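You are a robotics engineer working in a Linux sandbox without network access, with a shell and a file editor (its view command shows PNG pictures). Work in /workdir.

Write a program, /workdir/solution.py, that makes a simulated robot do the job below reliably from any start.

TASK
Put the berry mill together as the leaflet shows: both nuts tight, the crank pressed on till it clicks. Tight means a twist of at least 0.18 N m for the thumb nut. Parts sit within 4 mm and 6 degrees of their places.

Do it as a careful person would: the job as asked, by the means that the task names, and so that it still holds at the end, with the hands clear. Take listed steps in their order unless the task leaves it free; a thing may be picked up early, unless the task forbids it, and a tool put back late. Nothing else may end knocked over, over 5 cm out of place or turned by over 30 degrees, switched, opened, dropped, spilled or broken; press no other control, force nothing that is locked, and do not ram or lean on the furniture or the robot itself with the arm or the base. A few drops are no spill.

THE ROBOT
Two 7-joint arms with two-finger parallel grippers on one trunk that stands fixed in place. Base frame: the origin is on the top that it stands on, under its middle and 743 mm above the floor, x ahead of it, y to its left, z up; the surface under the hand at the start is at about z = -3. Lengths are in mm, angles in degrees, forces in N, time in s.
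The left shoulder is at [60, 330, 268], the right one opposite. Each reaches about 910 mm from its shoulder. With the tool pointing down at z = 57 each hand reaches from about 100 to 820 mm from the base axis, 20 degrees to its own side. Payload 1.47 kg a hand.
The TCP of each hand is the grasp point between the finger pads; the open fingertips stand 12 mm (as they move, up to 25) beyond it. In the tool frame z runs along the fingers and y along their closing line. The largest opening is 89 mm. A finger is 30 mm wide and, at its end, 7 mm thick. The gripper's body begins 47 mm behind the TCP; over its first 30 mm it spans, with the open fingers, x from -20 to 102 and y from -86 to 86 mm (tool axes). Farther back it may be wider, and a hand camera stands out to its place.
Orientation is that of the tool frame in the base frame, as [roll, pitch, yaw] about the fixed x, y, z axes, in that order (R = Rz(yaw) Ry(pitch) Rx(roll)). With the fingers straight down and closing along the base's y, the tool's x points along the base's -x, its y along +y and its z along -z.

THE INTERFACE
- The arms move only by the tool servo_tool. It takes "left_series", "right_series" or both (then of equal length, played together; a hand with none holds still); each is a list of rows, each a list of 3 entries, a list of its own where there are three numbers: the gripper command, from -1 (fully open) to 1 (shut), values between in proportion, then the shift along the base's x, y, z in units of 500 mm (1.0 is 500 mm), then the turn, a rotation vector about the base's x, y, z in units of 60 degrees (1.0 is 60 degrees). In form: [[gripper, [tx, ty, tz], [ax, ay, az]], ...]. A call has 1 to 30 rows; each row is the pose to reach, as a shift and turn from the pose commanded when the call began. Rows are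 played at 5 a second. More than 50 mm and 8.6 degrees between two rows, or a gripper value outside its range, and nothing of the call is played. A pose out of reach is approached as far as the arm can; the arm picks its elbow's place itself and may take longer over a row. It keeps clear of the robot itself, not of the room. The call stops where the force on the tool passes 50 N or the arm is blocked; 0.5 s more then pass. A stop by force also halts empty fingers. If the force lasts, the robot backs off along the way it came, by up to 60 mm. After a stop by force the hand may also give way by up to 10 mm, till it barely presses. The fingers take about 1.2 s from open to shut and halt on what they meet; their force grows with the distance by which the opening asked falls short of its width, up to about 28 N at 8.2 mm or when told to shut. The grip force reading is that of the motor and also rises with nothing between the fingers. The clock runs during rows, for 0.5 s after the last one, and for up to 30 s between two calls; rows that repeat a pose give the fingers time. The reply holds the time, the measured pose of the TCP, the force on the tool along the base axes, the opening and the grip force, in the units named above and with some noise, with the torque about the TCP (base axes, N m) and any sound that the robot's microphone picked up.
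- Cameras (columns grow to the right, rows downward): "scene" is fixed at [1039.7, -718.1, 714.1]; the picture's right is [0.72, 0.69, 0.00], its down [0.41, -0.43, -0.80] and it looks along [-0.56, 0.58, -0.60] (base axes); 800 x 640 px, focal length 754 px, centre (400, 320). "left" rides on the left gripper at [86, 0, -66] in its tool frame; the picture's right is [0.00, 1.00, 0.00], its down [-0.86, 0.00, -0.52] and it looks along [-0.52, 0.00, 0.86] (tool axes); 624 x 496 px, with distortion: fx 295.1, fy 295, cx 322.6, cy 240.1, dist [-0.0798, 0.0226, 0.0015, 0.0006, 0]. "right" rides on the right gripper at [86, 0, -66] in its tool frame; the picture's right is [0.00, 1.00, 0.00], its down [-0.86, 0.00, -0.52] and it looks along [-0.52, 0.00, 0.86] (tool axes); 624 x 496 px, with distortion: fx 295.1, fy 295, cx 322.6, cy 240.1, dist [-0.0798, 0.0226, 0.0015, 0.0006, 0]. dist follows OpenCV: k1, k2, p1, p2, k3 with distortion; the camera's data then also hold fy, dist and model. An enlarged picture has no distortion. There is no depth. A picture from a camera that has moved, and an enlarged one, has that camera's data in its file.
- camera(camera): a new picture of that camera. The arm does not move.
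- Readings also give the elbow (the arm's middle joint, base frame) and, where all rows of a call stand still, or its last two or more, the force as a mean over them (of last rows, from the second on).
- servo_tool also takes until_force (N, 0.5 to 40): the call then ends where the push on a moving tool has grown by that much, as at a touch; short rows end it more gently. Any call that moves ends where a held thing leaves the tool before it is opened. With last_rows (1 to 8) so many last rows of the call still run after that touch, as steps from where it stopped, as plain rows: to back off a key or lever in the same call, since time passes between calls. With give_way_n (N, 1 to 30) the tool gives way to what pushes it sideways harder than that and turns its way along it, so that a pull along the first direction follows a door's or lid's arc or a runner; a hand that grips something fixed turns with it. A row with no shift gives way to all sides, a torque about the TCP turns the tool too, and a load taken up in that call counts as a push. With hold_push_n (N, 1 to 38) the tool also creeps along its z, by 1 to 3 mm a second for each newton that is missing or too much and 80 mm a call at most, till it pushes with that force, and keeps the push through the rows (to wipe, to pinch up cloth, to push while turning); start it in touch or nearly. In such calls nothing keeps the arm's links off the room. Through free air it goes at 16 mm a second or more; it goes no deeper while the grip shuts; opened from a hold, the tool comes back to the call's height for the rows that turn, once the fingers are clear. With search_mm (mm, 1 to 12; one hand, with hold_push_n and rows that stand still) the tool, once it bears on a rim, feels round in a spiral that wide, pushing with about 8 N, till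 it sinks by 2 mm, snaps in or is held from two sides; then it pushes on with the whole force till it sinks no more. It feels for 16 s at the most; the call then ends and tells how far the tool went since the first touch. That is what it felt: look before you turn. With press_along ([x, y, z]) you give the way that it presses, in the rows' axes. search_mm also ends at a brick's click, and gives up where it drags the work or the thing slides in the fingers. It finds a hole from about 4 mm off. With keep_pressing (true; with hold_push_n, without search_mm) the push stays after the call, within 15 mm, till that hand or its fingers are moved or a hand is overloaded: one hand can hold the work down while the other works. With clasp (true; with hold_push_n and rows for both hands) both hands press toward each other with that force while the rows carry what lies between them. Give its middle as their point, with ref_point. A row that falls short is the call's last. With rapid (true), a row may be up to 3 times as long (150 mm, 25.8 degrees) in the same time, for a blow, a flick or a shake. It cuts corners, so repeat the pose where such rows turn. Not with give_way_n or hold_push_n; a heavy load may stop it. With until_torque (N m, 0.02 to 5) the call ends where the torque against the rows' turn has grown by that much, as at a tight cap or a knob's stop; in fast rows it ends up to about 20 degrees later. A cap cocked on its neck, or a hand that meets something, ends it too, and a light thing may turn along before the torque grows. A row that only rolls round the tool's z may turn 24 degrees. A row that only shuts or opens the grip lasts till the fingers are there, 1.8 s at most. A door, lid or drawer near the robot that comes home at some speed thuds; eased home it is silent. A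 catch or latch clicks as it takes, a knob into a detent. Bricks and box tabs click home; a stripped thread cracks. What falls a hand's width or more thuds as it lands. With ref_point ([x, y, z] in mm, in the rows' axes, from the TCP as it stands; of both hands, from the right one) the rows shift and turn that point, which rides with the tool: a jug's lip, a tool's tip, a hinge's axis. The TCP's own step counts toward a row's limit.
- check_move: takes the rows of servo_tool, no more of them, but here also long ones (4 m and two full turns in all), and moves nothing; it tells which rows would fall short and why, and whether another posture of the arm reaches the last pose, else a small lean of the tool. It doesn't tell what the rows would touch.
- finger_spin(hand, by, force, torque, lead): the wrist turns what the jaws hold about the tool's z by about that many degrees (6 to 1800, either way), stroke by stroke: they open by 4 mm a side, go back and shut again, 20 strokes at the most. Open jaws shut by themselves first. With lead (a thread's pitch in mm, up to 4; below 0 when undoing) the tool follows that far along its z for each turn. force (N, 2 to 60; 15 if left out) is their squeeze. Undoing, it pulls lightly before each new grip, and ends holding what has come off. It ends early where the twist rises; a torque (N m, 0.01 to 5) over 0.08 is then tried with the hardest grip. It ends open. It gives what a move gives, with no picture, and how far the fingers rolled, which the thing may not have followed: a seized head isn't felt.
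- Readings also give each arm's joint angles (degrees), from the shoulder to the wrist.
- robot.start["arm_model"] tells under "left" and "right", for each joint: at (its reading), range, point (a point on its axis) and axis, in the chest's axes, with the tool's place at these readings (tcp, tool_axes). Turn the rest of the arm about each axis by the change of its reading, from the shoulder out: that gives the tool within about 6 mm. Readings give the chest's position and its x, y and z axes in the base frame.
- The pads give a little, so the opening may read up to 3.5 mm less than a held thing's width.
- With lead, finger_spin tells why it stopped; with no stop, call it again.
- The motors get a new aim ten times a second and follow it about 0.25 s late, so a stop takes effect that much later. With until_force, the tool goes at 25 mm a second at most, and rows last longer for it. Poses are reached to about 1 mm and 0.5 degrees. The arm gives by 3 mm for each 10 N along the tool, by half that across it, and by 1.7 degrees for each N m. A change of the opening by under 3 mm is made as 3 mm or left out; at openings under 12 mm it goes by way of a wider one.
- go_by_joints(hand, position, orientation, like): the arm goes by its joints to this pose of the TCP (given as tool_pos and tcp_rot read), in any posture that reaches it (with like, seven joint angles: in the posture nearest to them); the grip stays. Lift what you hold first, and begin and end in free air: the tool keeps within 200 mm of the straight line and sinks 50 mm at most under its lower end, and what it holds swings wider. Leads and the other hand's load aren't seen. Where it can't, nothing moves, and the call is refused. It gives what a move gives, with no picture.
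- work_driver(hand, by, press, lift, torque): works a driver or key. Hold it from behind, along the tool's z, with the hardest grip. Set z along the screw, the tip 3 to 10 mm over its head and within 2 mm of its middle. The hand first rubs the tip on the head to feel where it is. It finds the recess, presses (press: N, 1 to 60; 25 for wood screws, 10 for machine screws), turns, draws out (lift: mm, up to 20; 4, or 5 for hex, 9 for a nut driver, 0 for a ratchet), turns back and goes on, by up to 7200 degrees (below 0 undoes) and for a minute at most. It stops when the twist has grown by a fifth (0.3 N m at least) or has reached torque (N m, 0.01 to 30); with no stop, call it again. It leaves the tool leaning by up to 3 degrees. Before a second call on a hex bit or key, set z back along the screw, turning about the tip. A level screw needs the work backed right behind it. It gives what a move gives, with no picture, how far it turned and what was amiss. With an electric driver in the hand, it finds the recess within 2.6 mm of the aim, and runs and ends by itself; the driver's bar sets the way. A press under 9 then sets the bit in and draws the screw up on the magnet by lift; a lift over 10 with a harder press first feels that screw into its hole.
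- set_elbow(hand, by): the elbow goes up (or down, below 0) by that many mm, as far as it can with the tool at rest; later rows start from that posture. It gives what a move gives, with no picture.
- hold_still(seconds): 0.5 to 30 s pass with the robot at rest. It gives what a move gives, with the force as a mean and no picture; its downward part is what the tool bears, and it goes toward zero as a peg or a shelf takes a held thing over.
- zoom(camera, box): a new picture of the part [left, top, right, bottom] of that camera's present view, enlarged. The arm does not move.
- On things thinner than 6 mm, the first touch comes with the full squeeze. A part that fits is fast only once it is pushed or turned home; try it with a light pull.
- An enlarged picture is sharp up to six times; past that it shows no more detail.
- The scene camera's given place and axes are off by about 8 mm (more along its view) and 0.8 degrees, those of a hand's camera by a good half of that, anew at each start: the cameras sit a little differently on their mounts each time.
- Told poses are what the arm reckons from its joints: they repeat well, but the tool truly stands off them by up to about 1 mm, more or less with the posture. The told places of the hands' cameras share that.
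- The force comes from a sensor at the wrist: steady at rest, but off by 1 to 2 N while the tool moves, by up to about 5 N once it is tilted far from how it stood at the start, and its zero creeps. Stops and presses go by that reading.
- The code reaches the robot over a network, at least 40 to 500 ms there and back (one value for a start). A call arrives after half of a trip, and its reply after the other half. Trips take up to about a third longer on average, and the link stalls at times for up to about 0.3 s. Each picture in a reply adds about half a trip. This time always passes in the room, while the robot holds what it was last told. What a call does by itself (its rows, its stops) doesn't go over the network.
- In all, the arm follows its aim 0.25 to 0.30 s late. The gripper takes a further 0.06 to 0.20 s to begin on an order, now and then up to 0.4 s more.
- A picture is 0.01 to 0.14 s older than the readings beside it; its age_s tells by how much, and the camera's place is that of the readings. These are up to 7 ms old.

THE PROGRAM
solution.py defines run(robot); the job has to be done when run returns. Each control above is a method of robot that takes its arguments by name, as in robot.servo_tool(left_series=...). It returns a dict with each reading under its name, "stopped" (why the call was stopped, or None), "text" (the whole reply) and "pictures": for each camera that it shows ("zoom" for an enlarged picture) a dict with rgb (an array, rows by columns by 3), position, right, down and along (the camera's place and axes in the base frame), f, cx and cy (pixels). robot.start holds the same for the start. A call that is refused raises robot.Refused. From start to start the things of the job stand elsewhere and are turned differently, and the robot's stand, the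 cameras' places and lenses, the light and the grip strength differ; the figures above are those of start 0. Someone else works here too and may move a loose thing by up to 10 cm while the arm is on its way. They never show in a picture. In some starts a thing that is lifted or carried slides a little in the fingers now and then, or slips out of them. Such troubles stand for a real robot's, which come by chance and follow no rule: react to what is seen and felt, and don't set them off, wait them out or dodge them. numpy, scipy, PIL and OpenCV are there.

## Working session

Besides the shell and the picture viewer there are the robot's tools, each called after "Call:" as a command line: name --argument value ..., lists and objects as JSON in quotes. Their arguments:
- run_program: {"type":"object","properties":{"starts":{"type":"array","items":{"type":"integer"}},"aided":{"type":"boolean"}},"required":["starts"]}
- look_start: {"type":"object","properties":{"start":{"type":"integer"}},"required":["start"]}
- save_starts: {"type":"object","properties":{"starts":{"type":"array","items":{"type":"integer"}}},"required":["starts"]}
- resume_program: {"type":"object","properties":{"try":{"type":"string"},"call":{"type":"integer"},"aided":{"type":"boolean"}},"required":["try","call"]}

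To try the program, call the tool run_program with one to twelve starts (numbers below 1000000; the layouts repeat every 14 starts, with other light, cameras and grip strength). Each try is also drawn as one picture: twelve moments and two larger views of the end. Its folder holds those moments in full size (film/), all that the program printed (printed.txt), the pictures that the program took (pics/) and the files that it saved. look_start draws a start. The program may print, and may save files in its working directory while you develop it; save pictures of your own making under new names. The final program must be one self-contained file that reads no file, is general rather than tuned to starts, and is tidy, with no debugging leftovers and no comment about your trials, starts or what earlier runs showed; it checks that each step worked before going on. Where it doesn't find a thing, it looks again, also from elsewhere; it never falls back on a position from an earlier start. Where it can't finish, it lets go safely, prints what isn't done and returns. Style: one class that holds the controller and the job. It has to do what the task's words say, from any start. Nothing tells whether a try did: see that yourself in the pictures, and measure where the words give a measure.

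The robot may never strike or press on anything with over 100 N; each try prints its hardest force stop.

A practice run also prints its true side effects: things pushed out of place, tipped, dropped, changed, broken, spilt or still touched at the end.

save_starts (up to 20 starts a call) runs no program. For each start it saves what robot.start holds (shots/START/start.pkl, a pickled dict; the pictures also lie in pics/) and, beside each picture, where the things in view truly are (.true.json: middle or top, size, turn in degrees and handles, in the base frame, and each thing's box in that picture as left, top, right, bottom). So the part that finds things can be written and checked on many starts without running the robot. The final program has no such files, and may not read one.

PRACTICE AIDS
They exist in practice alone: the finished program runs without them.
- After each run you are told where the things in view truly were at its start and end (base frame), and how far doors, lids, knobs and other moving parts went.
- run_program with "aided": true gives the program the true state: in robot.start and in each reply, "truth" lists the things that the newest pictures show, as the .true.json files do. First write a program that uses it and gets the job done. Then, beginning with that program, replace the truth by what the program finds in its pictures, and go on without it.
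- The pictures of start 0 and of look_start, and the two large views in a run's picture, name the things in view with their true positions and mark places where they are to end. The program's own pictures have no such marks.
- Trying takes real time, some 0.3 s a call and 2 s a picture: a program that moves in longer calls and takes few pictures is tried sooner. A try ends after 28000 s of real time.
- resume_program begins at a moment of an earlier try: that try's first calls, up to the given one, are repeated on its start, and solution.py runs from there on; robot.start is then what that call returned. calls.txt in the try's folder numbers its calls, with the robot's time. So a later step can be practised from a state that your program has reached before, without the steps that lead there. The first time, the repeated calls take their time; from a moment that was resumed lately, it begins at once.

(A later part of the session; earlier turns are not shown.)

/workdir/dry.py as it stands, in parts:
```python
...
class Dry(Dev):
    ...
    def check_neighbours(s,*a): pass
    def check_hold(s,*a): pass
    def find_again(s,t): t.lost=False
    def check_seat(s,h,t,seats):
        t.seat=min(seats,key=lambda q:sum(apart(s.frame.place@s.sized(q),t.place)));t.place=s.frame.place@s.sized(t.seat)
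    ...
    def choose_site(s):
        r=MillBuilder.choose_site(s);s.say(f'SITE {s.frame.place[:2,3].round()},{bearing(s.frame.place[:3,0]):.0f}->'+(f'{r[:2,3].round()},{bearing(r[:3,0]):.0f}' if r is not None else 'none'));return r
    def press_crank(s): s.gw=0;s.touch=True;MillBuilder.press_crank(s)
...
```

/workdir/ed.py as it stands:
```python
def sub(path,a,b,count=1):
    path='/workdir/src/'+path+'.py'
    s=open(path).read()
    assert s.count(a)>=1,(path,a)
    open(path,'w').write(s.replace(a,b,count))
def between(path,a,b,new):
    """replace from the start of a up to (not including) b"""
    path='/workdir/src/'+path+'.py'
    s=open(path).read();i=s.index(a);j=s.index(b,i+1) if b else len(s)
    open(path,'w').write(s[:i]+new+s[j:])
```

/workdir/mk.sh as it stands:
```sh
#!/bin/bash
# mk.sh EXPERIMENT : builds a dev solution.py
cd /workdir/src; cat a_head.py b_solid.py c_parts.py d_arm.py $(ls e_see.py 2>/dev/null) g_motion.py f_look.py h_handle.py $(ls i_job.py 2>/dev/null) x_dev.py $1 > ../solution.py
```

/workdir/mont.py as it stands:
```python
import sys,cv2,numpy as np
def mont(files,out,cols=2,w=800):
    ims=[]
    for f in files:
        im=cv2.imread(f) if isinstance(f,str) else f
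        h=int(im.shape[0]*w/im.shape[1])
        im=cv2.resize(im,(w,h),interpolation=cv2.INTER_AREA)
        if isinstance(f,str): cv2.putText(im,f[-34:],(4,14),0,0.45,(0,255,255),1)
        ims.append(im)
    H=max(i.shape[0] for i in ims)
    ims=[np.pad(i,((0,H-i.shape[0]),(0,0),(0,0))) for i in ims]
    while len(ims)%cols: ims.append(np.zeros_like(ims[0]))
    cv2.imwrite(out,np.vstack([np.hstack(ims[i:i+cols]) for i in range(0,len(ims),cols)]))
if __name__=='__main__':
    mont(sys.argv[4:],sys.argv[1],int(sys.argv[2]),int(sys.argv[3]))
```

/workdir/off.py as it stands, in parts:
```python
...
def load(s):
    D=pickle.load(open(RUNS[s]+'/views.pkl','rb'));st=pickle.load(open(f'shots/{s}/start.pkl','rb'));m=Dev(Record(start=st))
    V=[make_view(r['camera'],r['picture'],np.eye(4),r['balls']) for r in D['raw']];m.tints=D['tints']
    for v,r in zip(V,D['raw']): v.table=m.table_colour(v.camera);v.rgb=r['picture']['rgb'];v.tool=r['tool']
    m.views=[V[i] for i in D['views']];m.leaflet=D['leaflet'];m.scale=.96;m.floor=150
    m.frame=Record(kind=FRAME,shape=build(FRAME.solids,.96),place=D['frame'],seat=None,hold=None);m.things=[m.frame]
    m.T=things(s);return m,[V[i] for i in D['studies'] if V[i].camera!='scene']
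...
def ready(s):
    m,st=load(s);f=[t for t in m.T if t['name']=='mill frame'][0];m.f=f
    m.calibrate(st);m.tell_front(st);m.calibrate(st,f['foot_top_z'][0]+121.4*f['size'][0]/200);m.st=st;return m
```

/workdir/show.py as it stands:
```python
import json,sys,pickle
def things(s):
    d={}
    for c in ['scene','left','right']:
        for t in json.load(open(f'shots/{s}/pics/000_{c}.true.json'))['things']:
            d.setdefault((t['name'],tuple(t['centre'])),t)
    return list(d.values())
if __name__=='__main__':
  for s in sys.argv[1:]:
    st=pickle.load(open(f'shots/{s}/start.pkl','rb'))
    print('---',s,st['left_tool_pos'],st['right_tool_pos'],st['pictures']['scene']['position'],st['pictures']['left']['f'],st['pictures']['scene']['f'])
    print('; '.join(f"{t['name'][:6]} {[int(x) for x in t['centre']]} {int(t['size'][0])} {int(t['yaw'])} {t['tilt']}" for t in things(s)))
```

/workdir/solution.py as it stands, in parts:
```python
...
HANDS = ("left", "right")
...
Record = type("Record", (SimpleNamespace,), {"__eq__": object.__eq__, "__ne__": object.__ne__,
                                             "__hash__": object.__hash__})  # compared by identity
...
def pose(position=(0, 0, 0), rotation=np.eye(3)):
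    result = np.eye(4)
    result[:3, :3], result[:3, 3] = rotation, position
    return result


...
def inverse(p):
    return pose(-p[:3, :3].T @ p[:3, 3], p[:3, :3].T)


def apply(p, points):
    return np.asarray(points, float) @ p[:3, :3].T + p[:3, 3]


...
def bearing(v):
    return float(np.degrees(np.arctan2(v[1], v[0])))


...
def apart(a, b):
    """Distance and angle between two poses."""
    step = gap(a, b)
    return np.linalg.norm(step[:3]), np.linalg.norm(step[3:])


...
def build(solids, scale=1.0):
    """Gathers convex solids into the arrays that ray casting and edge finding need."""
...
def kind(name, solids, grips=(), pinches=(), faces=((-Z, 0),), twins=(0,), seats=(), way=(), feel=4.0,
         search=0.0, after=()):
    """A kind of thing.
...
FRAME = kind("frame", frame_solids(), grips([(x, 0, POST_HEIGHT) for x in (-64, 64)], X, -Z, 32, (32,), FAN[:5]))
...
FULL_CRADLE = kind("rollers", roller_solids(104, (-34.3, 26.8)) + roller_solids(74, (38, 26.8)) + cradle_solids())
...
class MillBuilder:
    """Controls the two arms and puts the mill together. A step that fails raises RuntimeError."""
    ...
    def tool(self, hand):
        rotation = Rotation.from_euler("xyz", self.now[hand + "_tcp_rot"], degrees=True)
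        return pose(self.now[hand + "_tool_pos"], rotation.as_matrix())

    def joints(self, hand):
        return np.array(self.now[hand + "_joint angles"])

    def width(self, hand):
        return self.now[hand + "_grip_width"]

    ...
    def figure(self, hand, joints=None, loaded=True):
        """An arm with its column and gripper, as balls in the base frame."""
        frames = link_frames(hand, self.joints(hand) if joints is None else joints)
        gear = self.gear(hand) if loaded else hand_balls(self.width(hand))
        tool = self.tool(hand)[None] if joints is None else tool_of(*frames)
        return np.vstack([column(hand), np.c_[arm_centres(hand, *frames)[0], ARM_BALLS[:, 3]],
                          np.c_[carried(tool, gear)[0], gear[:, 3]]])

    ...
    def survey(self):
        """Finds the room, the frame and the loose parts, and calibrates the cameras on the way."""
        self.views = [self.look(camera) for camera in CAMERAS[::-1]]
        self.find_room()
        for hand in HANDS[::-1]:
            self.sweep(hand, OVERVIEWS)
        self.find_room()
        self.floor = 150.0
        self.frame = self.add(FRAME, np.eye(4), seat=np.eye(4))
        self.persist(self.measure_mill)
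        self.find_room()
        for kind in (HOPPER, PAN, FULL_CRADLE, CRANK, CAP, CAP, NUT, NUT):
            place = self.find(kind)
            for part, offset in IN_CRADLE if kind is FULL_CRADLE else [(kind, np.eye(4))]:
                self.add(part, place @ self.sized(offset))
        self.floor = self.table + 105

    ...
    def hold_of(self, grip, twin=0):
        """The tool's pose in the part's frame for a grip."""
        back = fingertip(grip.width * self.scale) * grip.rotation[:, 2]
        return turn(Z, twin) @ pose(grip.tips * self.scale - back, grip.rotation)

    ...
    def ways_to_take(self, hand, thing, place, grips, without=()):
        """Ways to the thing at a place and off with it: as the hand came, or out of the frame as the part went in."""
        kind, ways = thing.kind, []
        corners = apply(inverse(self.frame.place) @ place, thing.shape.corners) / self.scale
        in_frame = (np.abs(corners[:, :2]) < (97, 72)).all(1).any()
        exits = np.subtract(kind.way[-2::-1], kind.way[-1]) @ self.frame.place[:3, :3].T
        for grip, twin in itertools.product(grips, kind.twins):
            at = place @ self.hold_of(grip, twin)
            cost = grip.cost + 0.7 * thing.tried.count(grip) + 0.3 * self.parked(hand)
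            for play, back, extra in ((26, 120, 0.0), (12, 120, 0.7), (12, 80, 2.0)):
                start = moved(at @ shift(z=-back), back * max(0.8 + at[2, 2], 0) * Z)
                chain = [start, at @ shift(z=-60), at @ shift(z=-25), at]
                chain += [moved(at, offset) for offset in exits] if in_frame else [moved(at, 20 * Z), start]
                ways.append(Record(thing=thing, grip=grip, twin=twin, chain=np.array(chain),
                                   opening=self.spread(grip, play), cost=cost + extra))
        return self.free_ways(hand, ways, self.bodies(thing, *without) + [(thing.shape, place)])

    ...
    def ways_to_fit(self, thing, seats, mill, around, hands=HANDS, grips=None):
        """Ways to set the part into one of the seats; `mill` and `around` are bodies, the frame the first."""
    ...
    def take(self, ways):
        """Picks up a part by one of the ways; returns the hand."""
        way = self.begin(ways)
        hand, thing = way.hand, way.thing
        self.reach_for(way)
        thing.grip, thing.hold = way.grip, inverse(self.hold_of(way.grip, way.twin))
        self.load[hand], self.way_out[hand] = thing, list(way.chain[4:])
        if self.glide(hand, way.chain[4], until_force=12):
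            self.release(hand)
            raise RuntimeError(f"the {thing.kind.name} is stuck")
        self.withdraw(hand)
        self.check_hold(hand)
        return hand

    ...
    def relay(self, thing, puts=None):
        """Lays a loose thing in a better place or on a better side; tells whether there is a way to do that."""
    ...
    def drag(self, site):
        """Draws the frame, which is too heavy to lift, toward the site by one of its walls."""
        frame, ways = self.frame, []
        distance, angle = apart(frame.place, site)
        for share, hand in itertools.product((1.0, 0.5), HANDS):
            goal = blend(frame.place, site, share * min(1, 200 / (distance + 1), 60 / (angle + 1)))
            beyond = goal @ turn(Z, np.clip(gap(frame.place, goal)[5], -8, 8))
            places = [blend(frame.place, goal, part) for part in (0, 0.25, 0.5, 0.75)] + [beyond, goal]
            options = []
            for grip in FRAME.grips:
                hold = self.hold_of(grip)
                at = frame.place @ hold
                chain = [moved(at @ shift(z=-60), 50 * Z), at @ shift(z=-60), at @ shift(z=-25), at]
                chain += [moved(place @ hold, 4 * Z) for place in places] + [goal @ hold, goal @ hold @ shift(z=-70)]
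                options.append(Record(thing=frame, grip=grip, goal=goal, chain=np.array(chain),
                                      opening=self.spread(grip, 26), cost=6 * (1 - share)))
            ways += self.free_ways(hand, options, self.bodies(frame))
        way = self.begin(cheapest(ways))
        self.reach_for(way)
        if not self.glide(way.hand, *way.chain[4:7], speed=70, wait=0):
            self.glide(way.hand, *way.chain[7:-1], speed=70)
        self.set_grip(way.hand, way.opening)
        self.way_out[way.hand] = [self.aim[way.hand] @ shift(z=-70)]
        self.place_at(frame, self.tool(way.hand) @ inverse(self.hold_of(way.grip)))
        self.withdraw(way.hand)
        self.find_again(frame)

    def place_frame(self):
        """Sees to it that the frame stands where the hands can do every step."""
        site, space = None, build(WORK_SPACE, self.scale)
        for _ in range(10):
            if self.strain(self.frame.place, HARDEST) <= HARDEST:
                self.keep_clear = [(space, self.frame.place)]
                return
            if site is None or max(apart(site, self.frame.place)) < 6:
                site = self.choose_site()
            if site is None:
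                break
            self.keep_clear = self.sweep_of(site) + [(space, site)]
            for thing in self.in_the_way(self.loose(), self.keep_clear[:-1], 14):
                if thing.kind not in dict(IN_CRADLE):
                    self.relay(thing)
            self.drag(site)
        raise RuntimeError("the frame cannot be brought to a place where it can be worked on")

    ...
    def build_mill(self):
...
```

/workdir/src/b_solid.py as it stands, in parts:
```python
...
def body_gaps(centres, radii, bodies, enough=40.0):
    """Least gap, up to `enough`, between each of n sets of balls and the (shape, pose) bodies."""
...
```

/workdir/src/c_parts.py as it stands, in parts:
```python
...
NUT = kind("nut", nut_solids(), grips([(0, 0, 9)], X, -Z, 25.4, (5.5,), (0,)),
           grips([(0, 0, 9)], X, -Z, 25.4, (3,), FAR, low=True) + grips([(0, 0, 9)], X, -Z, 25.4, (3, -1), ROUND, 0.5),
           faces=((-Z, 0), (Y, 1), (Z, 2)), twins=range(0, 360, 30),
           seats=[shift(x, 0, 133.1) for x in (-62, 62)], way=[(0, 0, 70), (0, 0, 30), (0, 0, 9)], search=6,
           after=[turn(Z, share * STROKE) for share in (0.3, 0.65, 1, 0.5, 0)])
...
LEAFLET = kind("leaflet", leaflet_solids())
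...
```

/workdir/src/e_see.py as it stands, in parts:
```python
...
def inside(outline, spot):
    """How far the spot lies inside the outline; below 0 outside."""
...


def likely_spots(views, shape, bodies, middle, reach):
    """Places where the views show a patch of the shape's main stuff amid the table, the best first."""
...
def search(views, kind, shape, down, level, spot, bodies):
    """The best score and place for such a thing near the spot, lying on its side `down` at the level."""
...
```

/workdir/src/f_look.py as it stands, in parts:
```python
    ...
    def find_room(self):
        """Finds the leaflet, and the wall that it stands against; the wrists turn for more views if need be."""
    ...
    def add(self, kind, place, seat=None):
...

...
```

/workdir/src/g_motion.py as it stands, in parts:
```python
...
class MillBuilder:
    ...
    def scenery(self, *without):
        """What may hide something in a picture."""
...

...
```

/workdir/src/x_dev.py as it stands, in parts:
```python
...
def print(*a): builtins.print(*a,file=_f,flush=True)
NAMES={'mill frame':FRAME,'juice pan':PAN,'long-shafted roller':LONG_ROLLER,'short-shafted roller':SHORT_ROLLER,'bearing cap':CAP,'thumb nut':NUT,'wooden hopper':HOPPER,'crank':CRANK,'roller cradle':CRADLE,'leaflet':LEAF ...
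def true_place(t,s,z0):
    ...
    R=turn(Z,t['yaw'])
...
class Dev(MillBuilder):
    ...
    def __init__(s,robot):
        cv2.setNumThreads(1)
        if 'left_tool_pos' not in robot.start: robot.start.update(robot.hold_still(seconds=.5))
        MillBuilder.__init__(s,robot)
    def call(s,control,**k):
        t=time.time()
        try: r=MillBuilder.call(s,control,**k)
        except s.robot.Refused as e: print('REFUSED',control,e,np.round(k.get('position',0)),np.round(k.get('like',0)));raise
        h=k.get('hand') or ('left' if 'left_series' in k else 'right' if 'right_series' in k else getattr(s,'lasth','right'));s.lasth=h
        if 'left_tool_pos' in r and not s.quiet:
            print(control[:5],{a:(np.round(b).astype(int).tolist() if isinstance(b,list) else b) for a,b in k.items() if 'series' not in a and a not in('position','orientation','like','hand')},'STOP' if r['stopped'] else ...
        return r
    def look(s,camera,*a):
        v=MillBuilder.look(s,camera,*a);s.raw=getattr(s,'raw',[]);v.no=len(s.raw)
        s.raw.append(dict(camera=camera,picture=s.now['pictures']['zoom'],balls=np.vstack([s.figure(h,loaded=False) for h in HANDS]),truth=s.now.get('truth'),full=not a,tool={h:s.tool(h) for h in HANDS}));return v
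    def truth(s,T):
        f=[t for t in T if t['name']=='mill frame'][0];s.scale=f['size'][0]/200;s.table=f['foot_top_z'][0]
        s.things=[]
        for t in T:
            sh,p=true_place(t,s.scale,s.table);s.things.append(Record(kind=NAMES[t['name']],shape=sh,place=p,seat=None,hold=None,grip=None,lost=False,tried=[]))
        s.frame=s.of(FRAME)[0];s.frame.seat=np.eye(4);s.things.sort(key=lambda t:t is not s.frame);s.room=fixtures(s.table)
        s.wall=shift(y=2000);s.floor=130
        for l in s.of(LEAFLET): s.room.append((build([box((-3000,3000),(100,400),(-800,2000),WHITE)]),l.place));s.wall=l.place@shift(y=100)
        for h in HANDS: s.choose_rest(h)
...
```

```bash
cd /workdir && python - <<'EOF'
from ed import *
sub('h_handle','inverse(self.hold_of(way.grip, way.twin))','inverse(self.hold_of(way.grip))')
sub('h_handle','Record(thing=thing, grip=grip, twin=twin, chain=np.array(chain),','Record(thing=thing, grip=grip, chain=np.array(chain),')
sub('i_job','''                    self.relay(thing)
            self.drag''','''                    self.relay(thing, self.ways_to_fit(thing, thing.kind.seats, [(self.frame.shape, site)], self.room))
            self.drag''')
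EOF
cat > src/x_log.py <<'EOF'
import traceback
class Log(Dev):
    T=None;nchk=0
    def call(s,control,**k):
        s.ncall=getattr(s,'ncall',0)+1;t=time.time()
        try: r=MillBuilder.call(s,control,**k)
        except s.robot.Refused as e: print(s.ncall,'REFUSED',control,e,np.round(k.get('position',0)),np.round(k.get('like',0)));raise
        except RuntimeError: s.line(control,k,s.now);raise
        s.simt=getattr(s,'simt',0)+time.time()-t
        if control!='zoom': s.line(control,k,r)
        return r
    def line(s,control,k,r):
        h=k.get('hand') or ('left' if 'left_series' in k else 'right')
        print(' .',s.ncall,control[:5],{a[:7]:(np.round(b,1).tolist() if isinstance(b,list) else b) for a,b in k.items() if 'series' not in a and a not in('position','orientation','like','hand')} or '','STOP' if r['stopped'] else '',h[0],r[h+'_tool_pos'],'F',r[h+'_force'],'w',r[h+'_grip_width'],'q',np.round(r[h+'_joint angles']).astype(int).tolist(),'DEV%d'%np.abs(s.joints(h)-k['like']).max() if 'like' in k and np.abs(s.joints(h)-k['like']).max()>6 else '',[l.replace('; the commanded pose is now the measured one','') for l in r['text'].split('\n') if not l.startswith(('left','right','time','chest'))] or '')
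    def look(s,camera,*a):
        v=MillBuilder.look(s,camera,*a);p=dict(s.now['pictures']['zoom']);p['rgb']=cv2.imencode('.png',p['rgb'])[1]
        s.lastraw=dict(camera=camera,picture=p,mount=s.mounts[camera],balls=np.vstack([s.figure(h,loaded=False) for h in HANDS]),table=v.table,truth=s.now.get('truth'),tool={h:s.tool(h) for h in HANDS},width={h:s.width(h) for h in HANDS},call=s.ncall)
        v.raw=s.lastraw;return v
    def err(s,kind,place):
        c=apply(place,build(kind.solids,s.scale).middle);T=[t for t in s.lastraw['truth'] or [] if NAMES[t['name']] is kind]
        if not T: return f'at {c.round(1)}'
        t=min(T,key=lambda t:np.linalg.norm(c-t['centre']));ax=place[:3,0]
        dy=(bearing(ax)-t['yaw']+45)%90-45
        return f"err {(c-t['centre']).round(1)} yaw {dy:.1f} tilt {t['tilt']}"
    def keep(s,tag,kind,before,after,without=None,**more):
        os.makedirs('chk',exist_ok=True);s.nchk+=1
        pickle.dump(dict(tag=tag,raw=s.lastraw,kind=kind.name,before=before,after=after,scale=s.scale,table=s.table,leaf=(s.leaflet.place,s.leaflet.scale),others=[(t.kind.name,t.place) for t in s.things if t is not without and not t.lost],**more),open(f'chk/{s.nchk:03}.pkl','wb'));return f'#{s.nchk}'
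    def wrap(s,name,hand,thing,*a):
        b=thing.place;SC.clear();res='ok'
        try: return getattr(MillBuilder,name)(s,hand,*a)
        except RuntimeError as e: res='FAIL '+str(e);raise
        finally: print(name,s.keep(name,thing.kind,b,thing.place,thing,hand=hand),thing.kind.name,res,'moved %.1f %.1f'%apart(b,thing.place),'sup',np.round(SC.get('sup',[]),2).tolist()[-6:],'agr',np.round(SC.get('agr',[0])[-1],2),s.err(thing.kind,thing.place))
    def sight(s,h,t,sp): return s.wrap('sight',h,t,t,sp)
    def check_hold(s,h): return s.wrap('check_hold',h,s.load[h])
    def check_seat(s,h,t,seats): return s.wrap('check_seat',h,t,t,seats)
    def check_neighbours(s,h):
        SC.clear()
        try: MillBuilder.check_neighbours(s,h)
        finally: print('neigh',s.keep('neigh',FRAME,s.frame.place,s.frame.place),[round(float(a),2) for a,b in SC.get('agr',[]) if b>.8])
    def candidates(s,kind,views,spots,others,downs):
        r=MillBuilder.candidates(s,kind,views,spots,others,downs)
        if len(views)==1: print('close',s.keep('close',kind,r[0][1] if r else pose(spots[0]),r[0][1] if r else pose(spots[0])),kind.name,[round(float(x[0]),2) for x in r[:4]],s.err(kind,r[0][1]) if r else spots[0].round(),'up %.1f'%r[0][1][2,2] if r else '')
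        return r
    def stamp(s,*a): print('==',*a,'| call',getattr(s,'ncall',0),'t',s.now['time_s'],'real',int(time.time()-s.t0),'sim',int(getattr(s,'simt',0)),'cpu',int(time.process_time()))
    def persist(s,step,*a,**k):
        s.stamp(step.__name__,a[0].name if a else '')
        st={k:v for k,v in s.__dict__.items() if k not in('robot','now','views','lastraw')}
        if step.__name__!='measure_mill': os.makedirs('st',exist_ok=True);Pk(open(f'st/{getattr(s,"ncall",0)}.pkl','wb')).dump((st,s.robot.start['pictures'] and {c:{k:(v if k!='rgb' else np.zeros(v.shape[:2]+(0,))) for k,v in p.items()} for c,p in s.robot.start['pictures'].items()}))
        return MillBuilder.persist(s,step,*a,**k)
    def calibrate(s,*a):
        MillBuilder.calibrate(s,*a);print('calib table %.1f scale %.3f'%(s.table,s.scale),s.err(FRAME,s.frame.place),[(t['foot_top_z'][0],t['size'][0]/200) for t in s.lastraw['truth'] or [] if t['name']=='mill frame'])
    def begin(s,ways,**k):
        w=MillBuilder.begin(s,ways,**k);print('begin',w.hand,'cost %.1f'%w.cost,'open %.0f'%w.opening,'z',w.chain[-1][:3,2].round(2));return w
    def choose_site(s):
        r=MillBuilder.choose_site(s);print(f'SITE {s.frame.place[:2,3].round()},{bearing(s.frame.place[:3,0]):.0f}->'+(f'{r[:2,3].round()},{bearing(r[:3,0]):.0f}' if r is not None else 'none'));return r
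    def lay(s,w): print('LAY',w.path.places[-1][:3,3].round());MillBuilder.lay(s,w)
KINDS={k.name:k for k in [*NAMES.values(),FULL_CRADLE]}
class Pk(pickle.Pickler):
    def persistent_id(s,o):
        if o is Record: return ('R',)
        if type(o) is Record:
            for k in KINDS.values():
                if o is k: return ('k',k.name)
                if o in k.pinches: return ('g',k.name,k.pinches.index(o))
class Un(pickle.Unpickler):
    def persistent_load(s,p): return Record if p[0]=='R' else KINDS[p[1]] if p[0]=='k' else KINDS[p[1]].pinches[p[2]]
SC={}
_refine,_agreement=refine,agreement
def refine(*a,**k):
    r=_refine(*a,**k);SC.setdefault('sup',[]).append(r[1]);return r
def agreement(*a,**k):
    r=_agreement(*a,**k);SC.setdefault('agr',[]).append(r);return r
def run(robot):
    m=Log(robot);m.t0=time.time()
    try: m.build_mill()
    except Exception: print(traceback.format_exc());builtins.print('CRASH')
    m.stamp('end');m.look('scene',apply(m.frame.place,(20,0,90)),170) if 0 else None
EOF
grep -n "^_f=" src/x_dev.py; ./mk.sh x_log.py && python -c "import ast;ast.parse(open('solution.py').read())" && export OMP_NUM_THREADS=1 OPENBLAS_NUM_THREADS=1 && python dry.py 1 | cut -c1-500; df -h . | tail -1
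```

```text
3:_f=open('dev.txt' if os.path.exists('printed.txt') or 'runs' in os.getcwd() else '/dev/stdout','a') if 'runs' in os.getcwd() or os.path.exists('printed.txt') else __import__('sys').stdout
== 1 (0) SITE [244. 314.],-94->[444. 214.],-94 (15) cap:l0.0 (19) LAY[355   0] (19) nut:r0.4 (26) LAY[310 135] (26) fram:l0.3 (27) fram:l0.0 (27) pan:l2.0 (32) LAY[181  34] (32) pan:r3.6 (32) shor:l0.6 (39) long:l0.4 (39) cap:l0.3 (40) cap:l4.4 (41) nut:l0.1 (42) nut:l0.4 (42) hopp:l0.0 (44) cran:r1.9 (45) The mill is put together.
   calls 227 robot time 425 cpu 45
/dev/vda        252G  2.2G   79G   3% /
```

Call:
run_program --starts '[4,6]' --aided true

```text
start 4: the program ran to its end; ended at 152 s after 71 calls; force stops 0; side effects: none; picture: runs/023_start4/film.png
truly, at the start (base frame, mm): mill frame middle [390.0, -177.0, 69.0], turned 30.0 degrees; juice pan middle [418.0, -416.0, 16.0], turned -27.0 degrees; long-shafted roller middle [140.0, -88.0, 25.0], turned -114.0 degrees; short-shafted roller middle [155.0, -17.0, 25.0], turned -114.0 degrees; bearing cap middle [317.0, 168.0, 13.0], turned -113.0 degrees; bearing cap middle [271.0, -2.0, 13.0], turned 38.0 degrees; wooden hopper middle [565.0, -656.0, 43.0], turned -133.0 degrees; thumb nut middle [292.0, 54.0, 7.0], turned -59.0 degrees; thumb nut middle [218.0, 144.0, 7.0], turned -16.0 degrees; crank middle [511.0, -287.0, 10.0], turned -54.0 degrees; leaflet middle [648.0, -6.0, 129.0], turned -45.0 degrees; roller cradle middle [140.0, -51.0, 9.0], turned -24.0 degrees
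truly, at the end (base frame, mm): mill frame middle [390.0, -177.0, 69.0], turned 30.0 degrees; juice pan middle [418.0, -416.0, 16.0], turned -27.0 degrees; long-shafted roller middle [140.0, -88.0, 25.0], turned -114.0 degrees; short-shafted roller middle [155.0, -17.0, 25.0], turned -114.0 degrees; bearing cap middle [317.0, 168.0, 13.0], turned -113.0 degrees; bearing cap middle [271.0, -2.0, 13.0], turned 38.0 degrees; wooden hopper middle [565.0, -656.0, 43.0], turned -133.0 degrees; thumb nut middle [292.0, 54.0, 7.0], turned -59.0 degrees; thumb nut middle [218.0, 144.0, 7.0], turned -16.0 degrees; crank middle [511.0, -287.0, 10.0], turned -54.0 degrees

start 6: the program ran to its end; ended at 225 s after 107 calls; force stops 0; side effects: none; picture: runs/023_start6/film.png
truly, at the start (base frame, mm): mill frame middle [319.0, 249.0, 61.0], turned 177.0 degrees; juice pan middle [176.0, -64.0, 8.0], turned -81.0 degrees; long-shafted roller middle [215.0, 503.0, 17.0], turned 167.0 degrees; short-shafted roller middle [288.0, 501.0, 17.0], turned 167.0 degrees; bearing cap middle [552.0, 439.0, 4.0], turned -122.0 degrees; bearing cap middle [101.0, 147.0, 4.0], turned -169.0 degrees; wooden hopper middle [427.0, -263.0, 35.0], turned 88.0 degrees; thumb nut middle [312.0, 390.0, -1.0], turned -174.0 degrees; thumb nut middle [410.0, 447.0, -1.0], turned 15.0 degrees; crank middle [383.0, -45.0, 1.0], turned -59.0 degrees; leaflet middle [568.0, 132.0, 131.0], turned -87.0 degrees; roller cradle middle [251.0, 509.0, 0.0], turned -103.0 degrees
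truly, at the end (base frame, mm): mill frame middle [319.0, 249.0, 61.0], turned 177.0 degrees; juice pan middle [176.0, -64.0, 8.0], turned -81.0 degrees; long-shafted roller middle [215.0, 503.0, 17.0], turned 167.0 degrees; short-shafted roller middle [288.0, 501.0, 17.0], turned 167.0 degrees; bearing cap middle [552.0, 439.0, 4.0], turned -122.0 degrees; bearing cap middle [101.0, 147.0, 4.0], turned -169.0 degrees; wooden hopper middle [427.0, -263.0, 35.0], turned 88.0 degrees; thumb nut middle [312.0, 390.0, -1.0], turned -174.0 degrees; thumb nut middle [410.0, 447.0, -1.0], turned 15.0 degrees; crank middle [383.0, -45.0, 1.0], turned -59.0 degrees; roller cradle middle [251.0, 509.0, 0.0], turned -103.0 degrees
```

```bash
cd /workdir; for s in 4 6; do grep -v "^ \." runs/023_start$s/dev.txt | cut -c1-220; done
```

```text
== measure_mill  | call 21 t 32.6 real 33 sim 29 cpu 3
calib table -0.6 scale 0.979 err [-0.  -0.7 -0.3] yaw 0.4 tilt 0 [(-1.0, 0.98)]
begin right cost 0.0 open 0 z [-0. -0. -1.]
calib table -1.7 scale 0.978 err [ 0.1 -0.6 -1.5] yaw 0.4 tilt 0 [(-1.0, 0.98)]
close #1 hopper [0.6, 0.1, 0.1, 0.09] err [ 0.7  0.1 -0.1] yaw -0.3 tilt 0 up 1.0
close #2 pan [0.86, 0.8, 0.51, 0.38] err [ 0.3  0.1 -1.5] yaw -0.1 tilt 0 up -1.0
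close #3 rollers [0.77, 0.2] at [152.8 -57.7  20.2] up 1.0
close #4 crank [0.72, 0.19, 0.03, 0.01] err [ 1.   0.6 -1. ] yaw -0.6 tilt 90 up -0.0
close #5 cap [0.93, 0.37, 0.37, 0.31] err [-0.2 -0.2 -2.4] yaw -0.4 tilt 0 up 1.0
close #6 cap [0.93, 0.39, 0.39, 0.36] err [ 0.4 -0.4 -2.2] yaw -0.5 tilt 0 up 1.0
close #7 nut [0.79, 0.78, 0.26] err [-0.  -0.8 -1.7] yaw -13.0 tilt 0 up 1.0
close #8 nut [0.57, 0.42, 0.35] err [-0.2 -0.5 -1.6] yaw 25.7 tilt 0 up 1.0
== place_frame  | call 68 t 128.8 real 146 sim 114 cpu 32
== fit pan | call 68 t 128.8 real 147 sim 114 cpu 34
Trouble: the hands cannot get at the pan or its seat.
Trouble: the hands cannot get at the pan or its seat.
Trouble: the hands cannot get at the pan or its seat.
Trouble: the hands cannot get at the pan or its seat.
Trouble: the hands cannot get at the pan or its seat.
Trouble: the hands cannot get at the pan or its seat.
Trouble: the hands cannot get at the pan or its seat.
Trouble: the hands cannot get at the pan or its seat.
Giving up: a step keeps failing.
Not done: pan, short roller, long roller, cap, cap, nut, nut, hopper, crank, pressing the crank on.
== end | call 71 t 151.7 real 171 sim 126 cpu 45
== measure_mill  | call 18 t 29.8 real 29 sim 26 cpu 3
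calib table -9.1 scale 0.979 err [ 0.4 -1.3 -0.9] yaw -0.4 tilt 0 [(-9.0, 0.985)]
begin right cost 0.0 open 0 z [-0.  0. -1.]
calib table -9.6 scale 0.979 err [ 0.4 -1.3 -1.3] yaw -0.4 tilt 0 [(-9.0, 0.985)]
close #1 hopper [0.73, 0.13, 0.12, 0.06] err [ 1.2 -0.6 -0.6] yaw -0.3 tilt 0 up 1.0
close #2 pan [0.82, 0.82, 0.45, 0.39] err [ 0.5 -1.  -1.2] yaw -0.2 tilt 0 up -1.0
close #3 rollers [0.73, 0.27] at [247.3 493.1  12.5] up 1.0
close #4 crank [0.72, 0.09, 0.02, 0.01] err [-1.4 -1.   0.1] yaw 0.3 tilt 90 up -0.0
close #5 cap [0.9, 0.39, 0.38, 0.31] err [-0.4 -1.  -0.8] yaw -0.3 tilt 0 up 1.0
close #6 cap [0.9, 0.32, 0.31, 0.3] err [-0.7  0.  -1. ] yaw 0.3 tilt 0 up 1.0
Giving up: the nut is not to be seen.
Not done: pan, short roller, long roller, cap, cap, nut, nut, hopper, crank, pressing the crank on.
== end | call 107 t 225.0 real 244 sim 186 cpu 58
```

```bash
cd /workdir && tail -32 runs/023_start6/dev.txt | cut -c1-150; ls runs/023_start6/pics | tr '\n' ' ' | sed 's/[0-9]*_zoom.json//g'; cat runs/023_start6/pics/$(ls runs/023_start6/pics | grep json | tail -1)
```

```text
 . 64 go_by   l [162.5, 112.2, 171.8] F [-0.4, -0.1, 0.0] w 88.8 q [61, -42, 2, 161, 3, 64, 31]  
close #6 cap [0.9, 0.32, 0.31, 0.3] err [-0.7  0.  -1. ] yaw 0.3 tilt 0 up 1.0
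 . 66 go_by   l [197.3, 90.0, 360.5] F [-0.8, 0.1, -0.5] w 88.8 q [59, -49, 1, 137, 1, 80, -1]  
 . 68 go_by   l [404.3, 249.9, 360.4] F [-0.6, 0.0, -0.5] w 88.8 q [7, -21, -1, 116, 10, 89, -114]  
 . 70 go_by   l [560.4, 56.8, 323.1] F [-0.6, -0.2, -0.1] w 88.8 q [30, 17, 0, 80, -3, 81, -120]  
 . 72 go_by   l [431.5, 472.6, 343.9] F [-0.1, 0.0, -0.2] w 88.8 q [-19, -16, -1, 115, -2, 80, -60]  
 . 73 go_by   l [140.7, 552.1, 266.1] F [-0.1, 0.0, -0.1] w 88.8 q [-68, -50, -2, 150, -1, 80, 1]  
 . 74 go_by   r [230.3, -216.3, 359.9] F [0.2, 0.2, 0.1] w 88.8 q [44, -57, 2, 139, -9, 95, 74]  
 . 76 go_by   r [404.0, -410.9, 360.0] F [-0.1, 0.4, -0.1] w 88.8 q [-7, -20, 1, 115, -10, 90, 115]  
 . 78 go_by   r [559.4, -57.0, 323.9] F [-0.1, 0.6, 0.1] w 88.8 q [28, 17, 3, 80, -4, 81, -119]  
 . 80 go_by   r [430.5, -472.1, 343.4] F [-0.2, 0.5, 0.3] w 88.8 q [-20, -16, 0, 115, -2, 80, -59]  
 . 81 go_by   r [140.4, -551.5, 266.4] F [0.1, 0.4, 0.3] w 88.8 q [-68, -50, -1, 150, -1, 80, 1]  
 . 82 go_by   l [519.5, 606.9, 359.6] F [0.0, -0.2, -0.1] w 88.8 q [-28, 19, 3, 71, -10, 97, 123]  
 . 84 go_by   l [245.5, 660.5, 359.8] F [0.0, -0.2, 0.2] w 88.8 q [-59, -28, -1, 125, -1, 72, 0]  
 . 86 go_by   l [473.9, 458.3, 367.8] F [-0.1, -0.1, 0.0] w 88.8 q [-14, -13, 0, 109, -6, 78, 47]  
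 . 87 go_by   l [495.4, 110.8, 359.6] F [-0.1, 0.0, -0.2] w 88.8 q [24, 2, 8, 93, -12, 85, 94] DEV8 
 . 89 go_by   l [181.4, 27.5, 323.3] F [0.2, -0.1, -0.2] w 88.8 q [68, -27, -1, 127, 2, 84, 37]  
 . 91 go_by   l [338.8, 333.8, 299.7] F [-0.3, -0.3, -0.5] w 88.8 q [-2, -39, 0, 138, 1, 82, 18]  
 . 92 go_by   l [141.0, 551.6, 266.2] F [-0.5, 0.1, -0.3] w 88.8 q [-68, -50, -2, 150, -1, 80, 1]  
 . 93 go_by   r [519.7, -606.4, 359.6] F [0.0, 0.5, 0.1] w 88.8 q [-25, 19, -2, 70, -9, 97, 122]  
 . 95 go_by   r [246.0, -659.8, 359.6] F [0.1, 0.3, 0.4] w 88.8 q [-59, -28, -2, 125, 0, 72, 0]  
 . 97 go_by   r [473.1, -458.7, 367.9] F [-0.1, 0.2, 0.0] w 88.8 q [-14, -13, -1, 109, -6, 79, 46]  
 . 98 go_by   r [496.0, -111.7, 360.0] F [0.3, 0.5, 0.1] w 88.8 q [23, 2, 9, 93, -11, 85, 93] DEV9 
 . 100 go_by   r [179.9, -28.5, 323.3] F [0.2, 0.6, 0.4] w 88.8 q [68, -28, -1, 127, 2, 84, 37]  
 . 102 go_by   r [392.4, -120.8, 460.6] F [0.0, 0.4, -0.1] w 88.8 q [21, -25, 24, 110, -26, 83, -67]  
 . 103 go_by   r [634.7, -199.5, 263.8] F [0.1, 0.7, -0.1] w 88.8 q [-43, 18, 64, 105, -28, 51, -148]  
Giving up: the nut is not to be seen.
 . 105 go_by   l [141.0, 551.6, 266.1] F [0.0, -0.1, -0.2] w 88.8 q [-68, -50, -2, 150, -1, 80, 1]  
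 . 106 go_by   r [405.2, -549.8, 262.7] F [0.4, 0.7, -0.1] w 88.8 q [-54, -15, 30, 127, -15, 66, -73]  
 . 107 go_by   r [140.6, -551.6, 266.6] F [0.8, 0.8, 0.3] w 88.8 q [-68, -50, -1, 150, -1, 80, 1]  
Not done: pan, short roller, long roller, cap, cap, nut, nut, hopper, crank, pressing the crank on.
== end | call 107 t 225.0 real 244 sim 186 cpu 58
000_left.json 000_left.png 000_right.json 000_right.png 000_scene.json 000_scene.png  001_zoom.png  002_zoom.png  003_zoom.png  007_zoom.png  009_zoom.png  012_zoom.png  017_zoom.png  019_zoom.png  022_zoom.png  025_zoom.png  026_zoom.png  028_zoom.png  029_zoom.png  032_zoom.png  033_zoom.png  035_zoom.png  036_zoom.png  043_zoom.png  044_zoom.png  046_zoom.png  047_zoom.png  050_zoom.png  051_zoom.png  053_zoom.png  054_zoom.png  066_zoom.png  069_zoom.png  070_zoom.png  071_zoom.png  077_zoom.png  082_zoom.png  085_zoom.png  087_zoom.png  089_zoom.png  094_zoom.png  096_zoom.png  099_zoom.png  104_zoom.png  107_zoom.png  110_zoom.png  112_zoom.png  117_zoom.png  120_zoom.png  123_zoom.png  125_zoom.png  129_zoom.png {"position": [531.5, -198.1, 299.7], "right": [0.0024, 1.0, -0.0029], "down": [0.644, 0.0007, 0.7651], "along": [0.7651, -0.0037, -0.644], "f": 274.1, "cx": 322.9, "cy": 242.1, "age_s": 0.048}
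```

```bash
cd /workdir && sed -i 's/seat=None,hold=None);m.things/seat=None,hold=None,lost=False,tried=[],grip=None);m.things/' off.py && cat > t20.py <<'EOF'
exec(open('off.py').read())
for s in map(int,sys.argv[1:]):
    m=ready(s);m.find_room()
    for t in m.T:
        k=NAMES[t['name']]
        if k not in(NUT,FRAME,LEAFLET): m.add(k,true_place(t,m.scale,0)[1])
    N=np.array([t['centre'] for t in m.T if t['name']=='thumb nut'])
    shape,others=build(NUT.solids,m.scale),m.scenery();level=m.table+shape.middle[2]
    sp=likely_spots(m.views,shape,others,(400,0,level),800)
    print(s,len(sp),[(int(np.linalg.norm(N-p,axis=1).min()),int(inside(m.outline,p)),int(body_gaps(p[None,None],[0.],others)[0])) for p in sp[:12]])
    sp=[p for p in sp if inside(m.outline,p)>0 and body_gaps(p[None,None],[0.],others)[0]>6]
    print('   ',[(int(np.linalg.norm(N-p,axis=1).min()),round(search(m.views,NUT,shape,-Z,m.table,p,others)[0],2),[round(float(x[0]),2) for x in m.candidates(NUT,m.views,[p],others,[-Z])]) for p in sp[:7]])
EOF
export OMP_NUM_THREADS=1 OPENBLAS_NUM_THREADS=1; python t20.py 6 14 1 4 5 2 3 > o1.txt 2>&1 & python t20.py 7 8 9 10 11 12 13 > o2.txt 2>&1; wait; cat o1.txt o2.txt
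```

```text
6 307 [(6, 443, 40), (7, 340, 40), (175, 280, 11), (206, 277, 11), (767, 111, 11), (689, 191, 11), (730, 148, 11), (673, 193, 22), (348, 123, 9), (64, 427, 3), (677, 174, 6), (442, 166, 7)]
    [(6, 0.85, [0.74]), (7, 0.89, [0.72]), (175, 0.83, [0.29]), (206, 0.83, [0.3]), (767, 0.73, [0.33]), (689, 0.8, [0.43]), (730, 0.75, [0.31])]
14 410 [(681, 273, 14), (522, 107, 14), (704, 243, 20), (7, 288, 40), (5, 224, 12), (495, 401, 1), (204, 299, 3), (201, 28, 40), (192, 273, 8), (177, 347, 5), (228, 0, 22), (479, 412, 1)]
    [(681, 0.65, [0.41]), (522, 0.85, [0.4]), (704, 0.79, [0.35]), (7, 0.92, [0.85]), (5, 0.89, [0.88]), (201, 0.85, [0.44]), (192, 0.82, [0.48])]
1 343 [(2, 399, 40), (8, 299, 40), (605, 109, 11), (264, 41, 19), (381, 288, 17), (351, 195, 7), (415, 69, 9), (298, 223, 8), (299, 243, 7), (421, 148, 10), (419, 132, 7), (274, 314, 7)]
    [(2, 0.89, [0.71]), (8, 0.88, [0.82]), (605, 0.78, [0.41]), (264, 0.66, [0.22]), (381, 0.47, [0.22]), (351, 0.41, [0.16]), (415, 0.76, [0.23])]
4 373 [(1, 338, 38), (0, 304, 40), (271, 167, 29), (456, 290, 9), (367, 436, 6), (386, 28, 13), (444, 48, 40), (376, 32, 10), (377, 16, 18), (411, 423, 6), (385, 16, 18), (367, 15, 17)]
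    [(1, 0.84, [0.73]), (0, 0.87, [0.8]), (271, 0.9, [0.3]), (456, 0.79, [0.18]), (367, 0.77, [0.28]), (386, 0.78, [0.43]), (444, 0.77, [0.0])]
5 409 [(3, 347, 40), (3, 285, 40), (432, 266, 11), (519, 53, 6), (285, 22, 17), (277, 22, 17), (541, 96, 14), (520, 117, 9), (192, 212, 17), (281, 27, 16), (261, 23, 16), (312, 253, 9)]
    [(3, 0.75, [0.68]), (3, 0.94, [0.75]), (432, 0.68, [0.26]), (519, 0.75, [0.39]), (285, 0.78, [0.34]), (277, 0.8, [0.35]), (541, 0.9, [0.35])]
2 377 [(1, 294, 40), (1, 436, 40), (563, 228, 19), (537, 254, 12), (258, 37, 19), (257, 37, 18), (516, 217, 6), (511, 166, 11), (515, 191, 6), (513, 140, 11), (676, 82, 11), (527, 265, 12)]
    [(1, 0.82, [0.7]), (1, 0.78, [0.66]), (563, 0.72, [0.33]), (537, 0.7, [0.33]), (258, 0.81, [0.22]), (257, 0.79, [0.24]), (516, 0.65, [0.31])]
3 400 [(2, 296, 40), (728, 144, 11), (533, 282, 6), (6, 253, 40), (746, 123, 11), (768, 99, 11), (488, 119, 11), (668, 271, 10), (685, 262, 7), (352, 25, 16), (658, 251, 12), (371, 22, 15)]
    [(2, 0.8, [0.64]), (728, 0.76, [0.4]), (533, 0.7, [0.28]), (6, 0.64, [0.11]), (746, 0.88, [0.43]), (768, 0.89, [0.55]), (488, 0.7, [0.33])]
7 372 [(1, 344, 40), (2, 418, 40), (579, 131, 11), (563, 146, 11), (361, 372, 11), (329, 21, 15), (355, 341, 6), (207, 350, 7), (459, 282, 12), (340, 12, 10), (330, 16, 14), (392, 342, 10)]
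    [(1, 0.91, [0.72]), (2, 0.83, [0.26]), (579, 0.83, [0.46]), (563, 0.84, [0.41]), (361, 0.79, [0.2]), (329, 0.82, [0.39]), (355, 0.68, [0.28])]
8 460 [(9, 193, 40), (174, 161, 28), (485, 98, 23), (468, 43, 38), (481, 133, 9), (435, 305, 10), (11, 295, 40), (453, 94, 40), (487, 80, 33), (370, 278, 10), (616, 253, 40), (472, 160, 2)]
    [(9, 0.56, [0.43]), (174, 0.6, [0.24]), (485, 0.65, [0.28]), (468, 0.65, [0.0]), (481, 0.8, [0.59]), (435, 0.8, [0.18]), (11, 0.67, [0.39])]
9 470 [(2, 375, 40), (2, 374, 40), (213, 281, 6), (266, 274, 6), (489, 123, 6), (563, -35, 40), (443, 135, 6), (464, 129, 6), (635, -89, 40), (298, 80, 16), (650, -100, 40), (299, 78, 17)]
    [(2, 0.9, [0.75]), (2, 0.84, [0.79]), (213, 0.86, [0.28]), (266, 0.8, [0.44]), (489, 0.82, [0.37]), (443, 0.8, [0.42]), (464, 0.8, [0.49])]
10 404 [(194, 280, 14), (7, 268, 40), (267, 354, 10), (384, 431, 6), (8, 165, 40), (662, 382, 6), (500, 345, 9), (207, 313, 8), (316, 335, 6), (503, 592, 10), (261, 5, 12), (321, 453, 8)]
    [(194, 0.87, [0.35]), (7, 0.7, [0.18]), (267, 0.83, [0.2]), (384, 0.77, [0.27]), (8, 0.69, [0.26]), (662, 0.62, [0.21]), (500, 0.72, [0.24])]
11 453 [(6, 310, 40), (5, 225, 40), (369, 365, 6), (439, 175, 7), (460, 139, 7), (426, 201, 7), (198, 79, 12), (413, 216, 12), (328, 102, 9), (460, 320, 7), (277, 435, 2), (176, 136, 12)]
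    [(6, 0.93, [0.81]), (5, 0.9, [0.85]), (369, 0.53, [0.31]), (439, 0.8, [0.33]), (460, 0.8, [0.29]), (426, 0.79, [0.35]), (198, 0.73, [0.31])]
12 418 [(1, 310, 38), (343, 252, 9), (1, 319, 40), (225, 254, 6), (278, 201, 6), (252, 220, 11), (296, 183, 6), (253, 349, 9), (399, 177, 6), (411, 2, 14), (443, 1, 13), (470, 95, 9)]
    [(1, 0.88, [0.8]), (343, 0.89, [0.61]), (1, 0.89, [0.76]), (225, 0.86, [0.38]), (278, 0.86, [0.44]), (252, 0.85, [0.49]), (296, 0.83, [0.41])]
13 395 [(1, 315, 40), (4, 421, 39), (475, 229, 14), (480, 67, 14), (381, 173, 6), (360, 200, 6), (413, 130, 11), (329, 300, 17), (367, 125, 6), (402, 83, 11), (565, 67, 40), (248, 376, 4)]
    [(1, 0.91, [0.81]), (4, 0.76, [0.69]), (475, 0.82, [0.47]), (480, 0.87, [0.35]), (381, 0.86, [0.41]), (360, 0.85, [0.3]), (413, 0.85, [0.42])]
```

```bash
cd /workdir && python -c "
import cv2
from mont import mont
mont([cv2.imread(f'runs/023_start6/pics/{n}_zoom.png') for n in ('085','087','104','107','110','019')],'v/a.png',3,600)"
```

```text
(no output)
```

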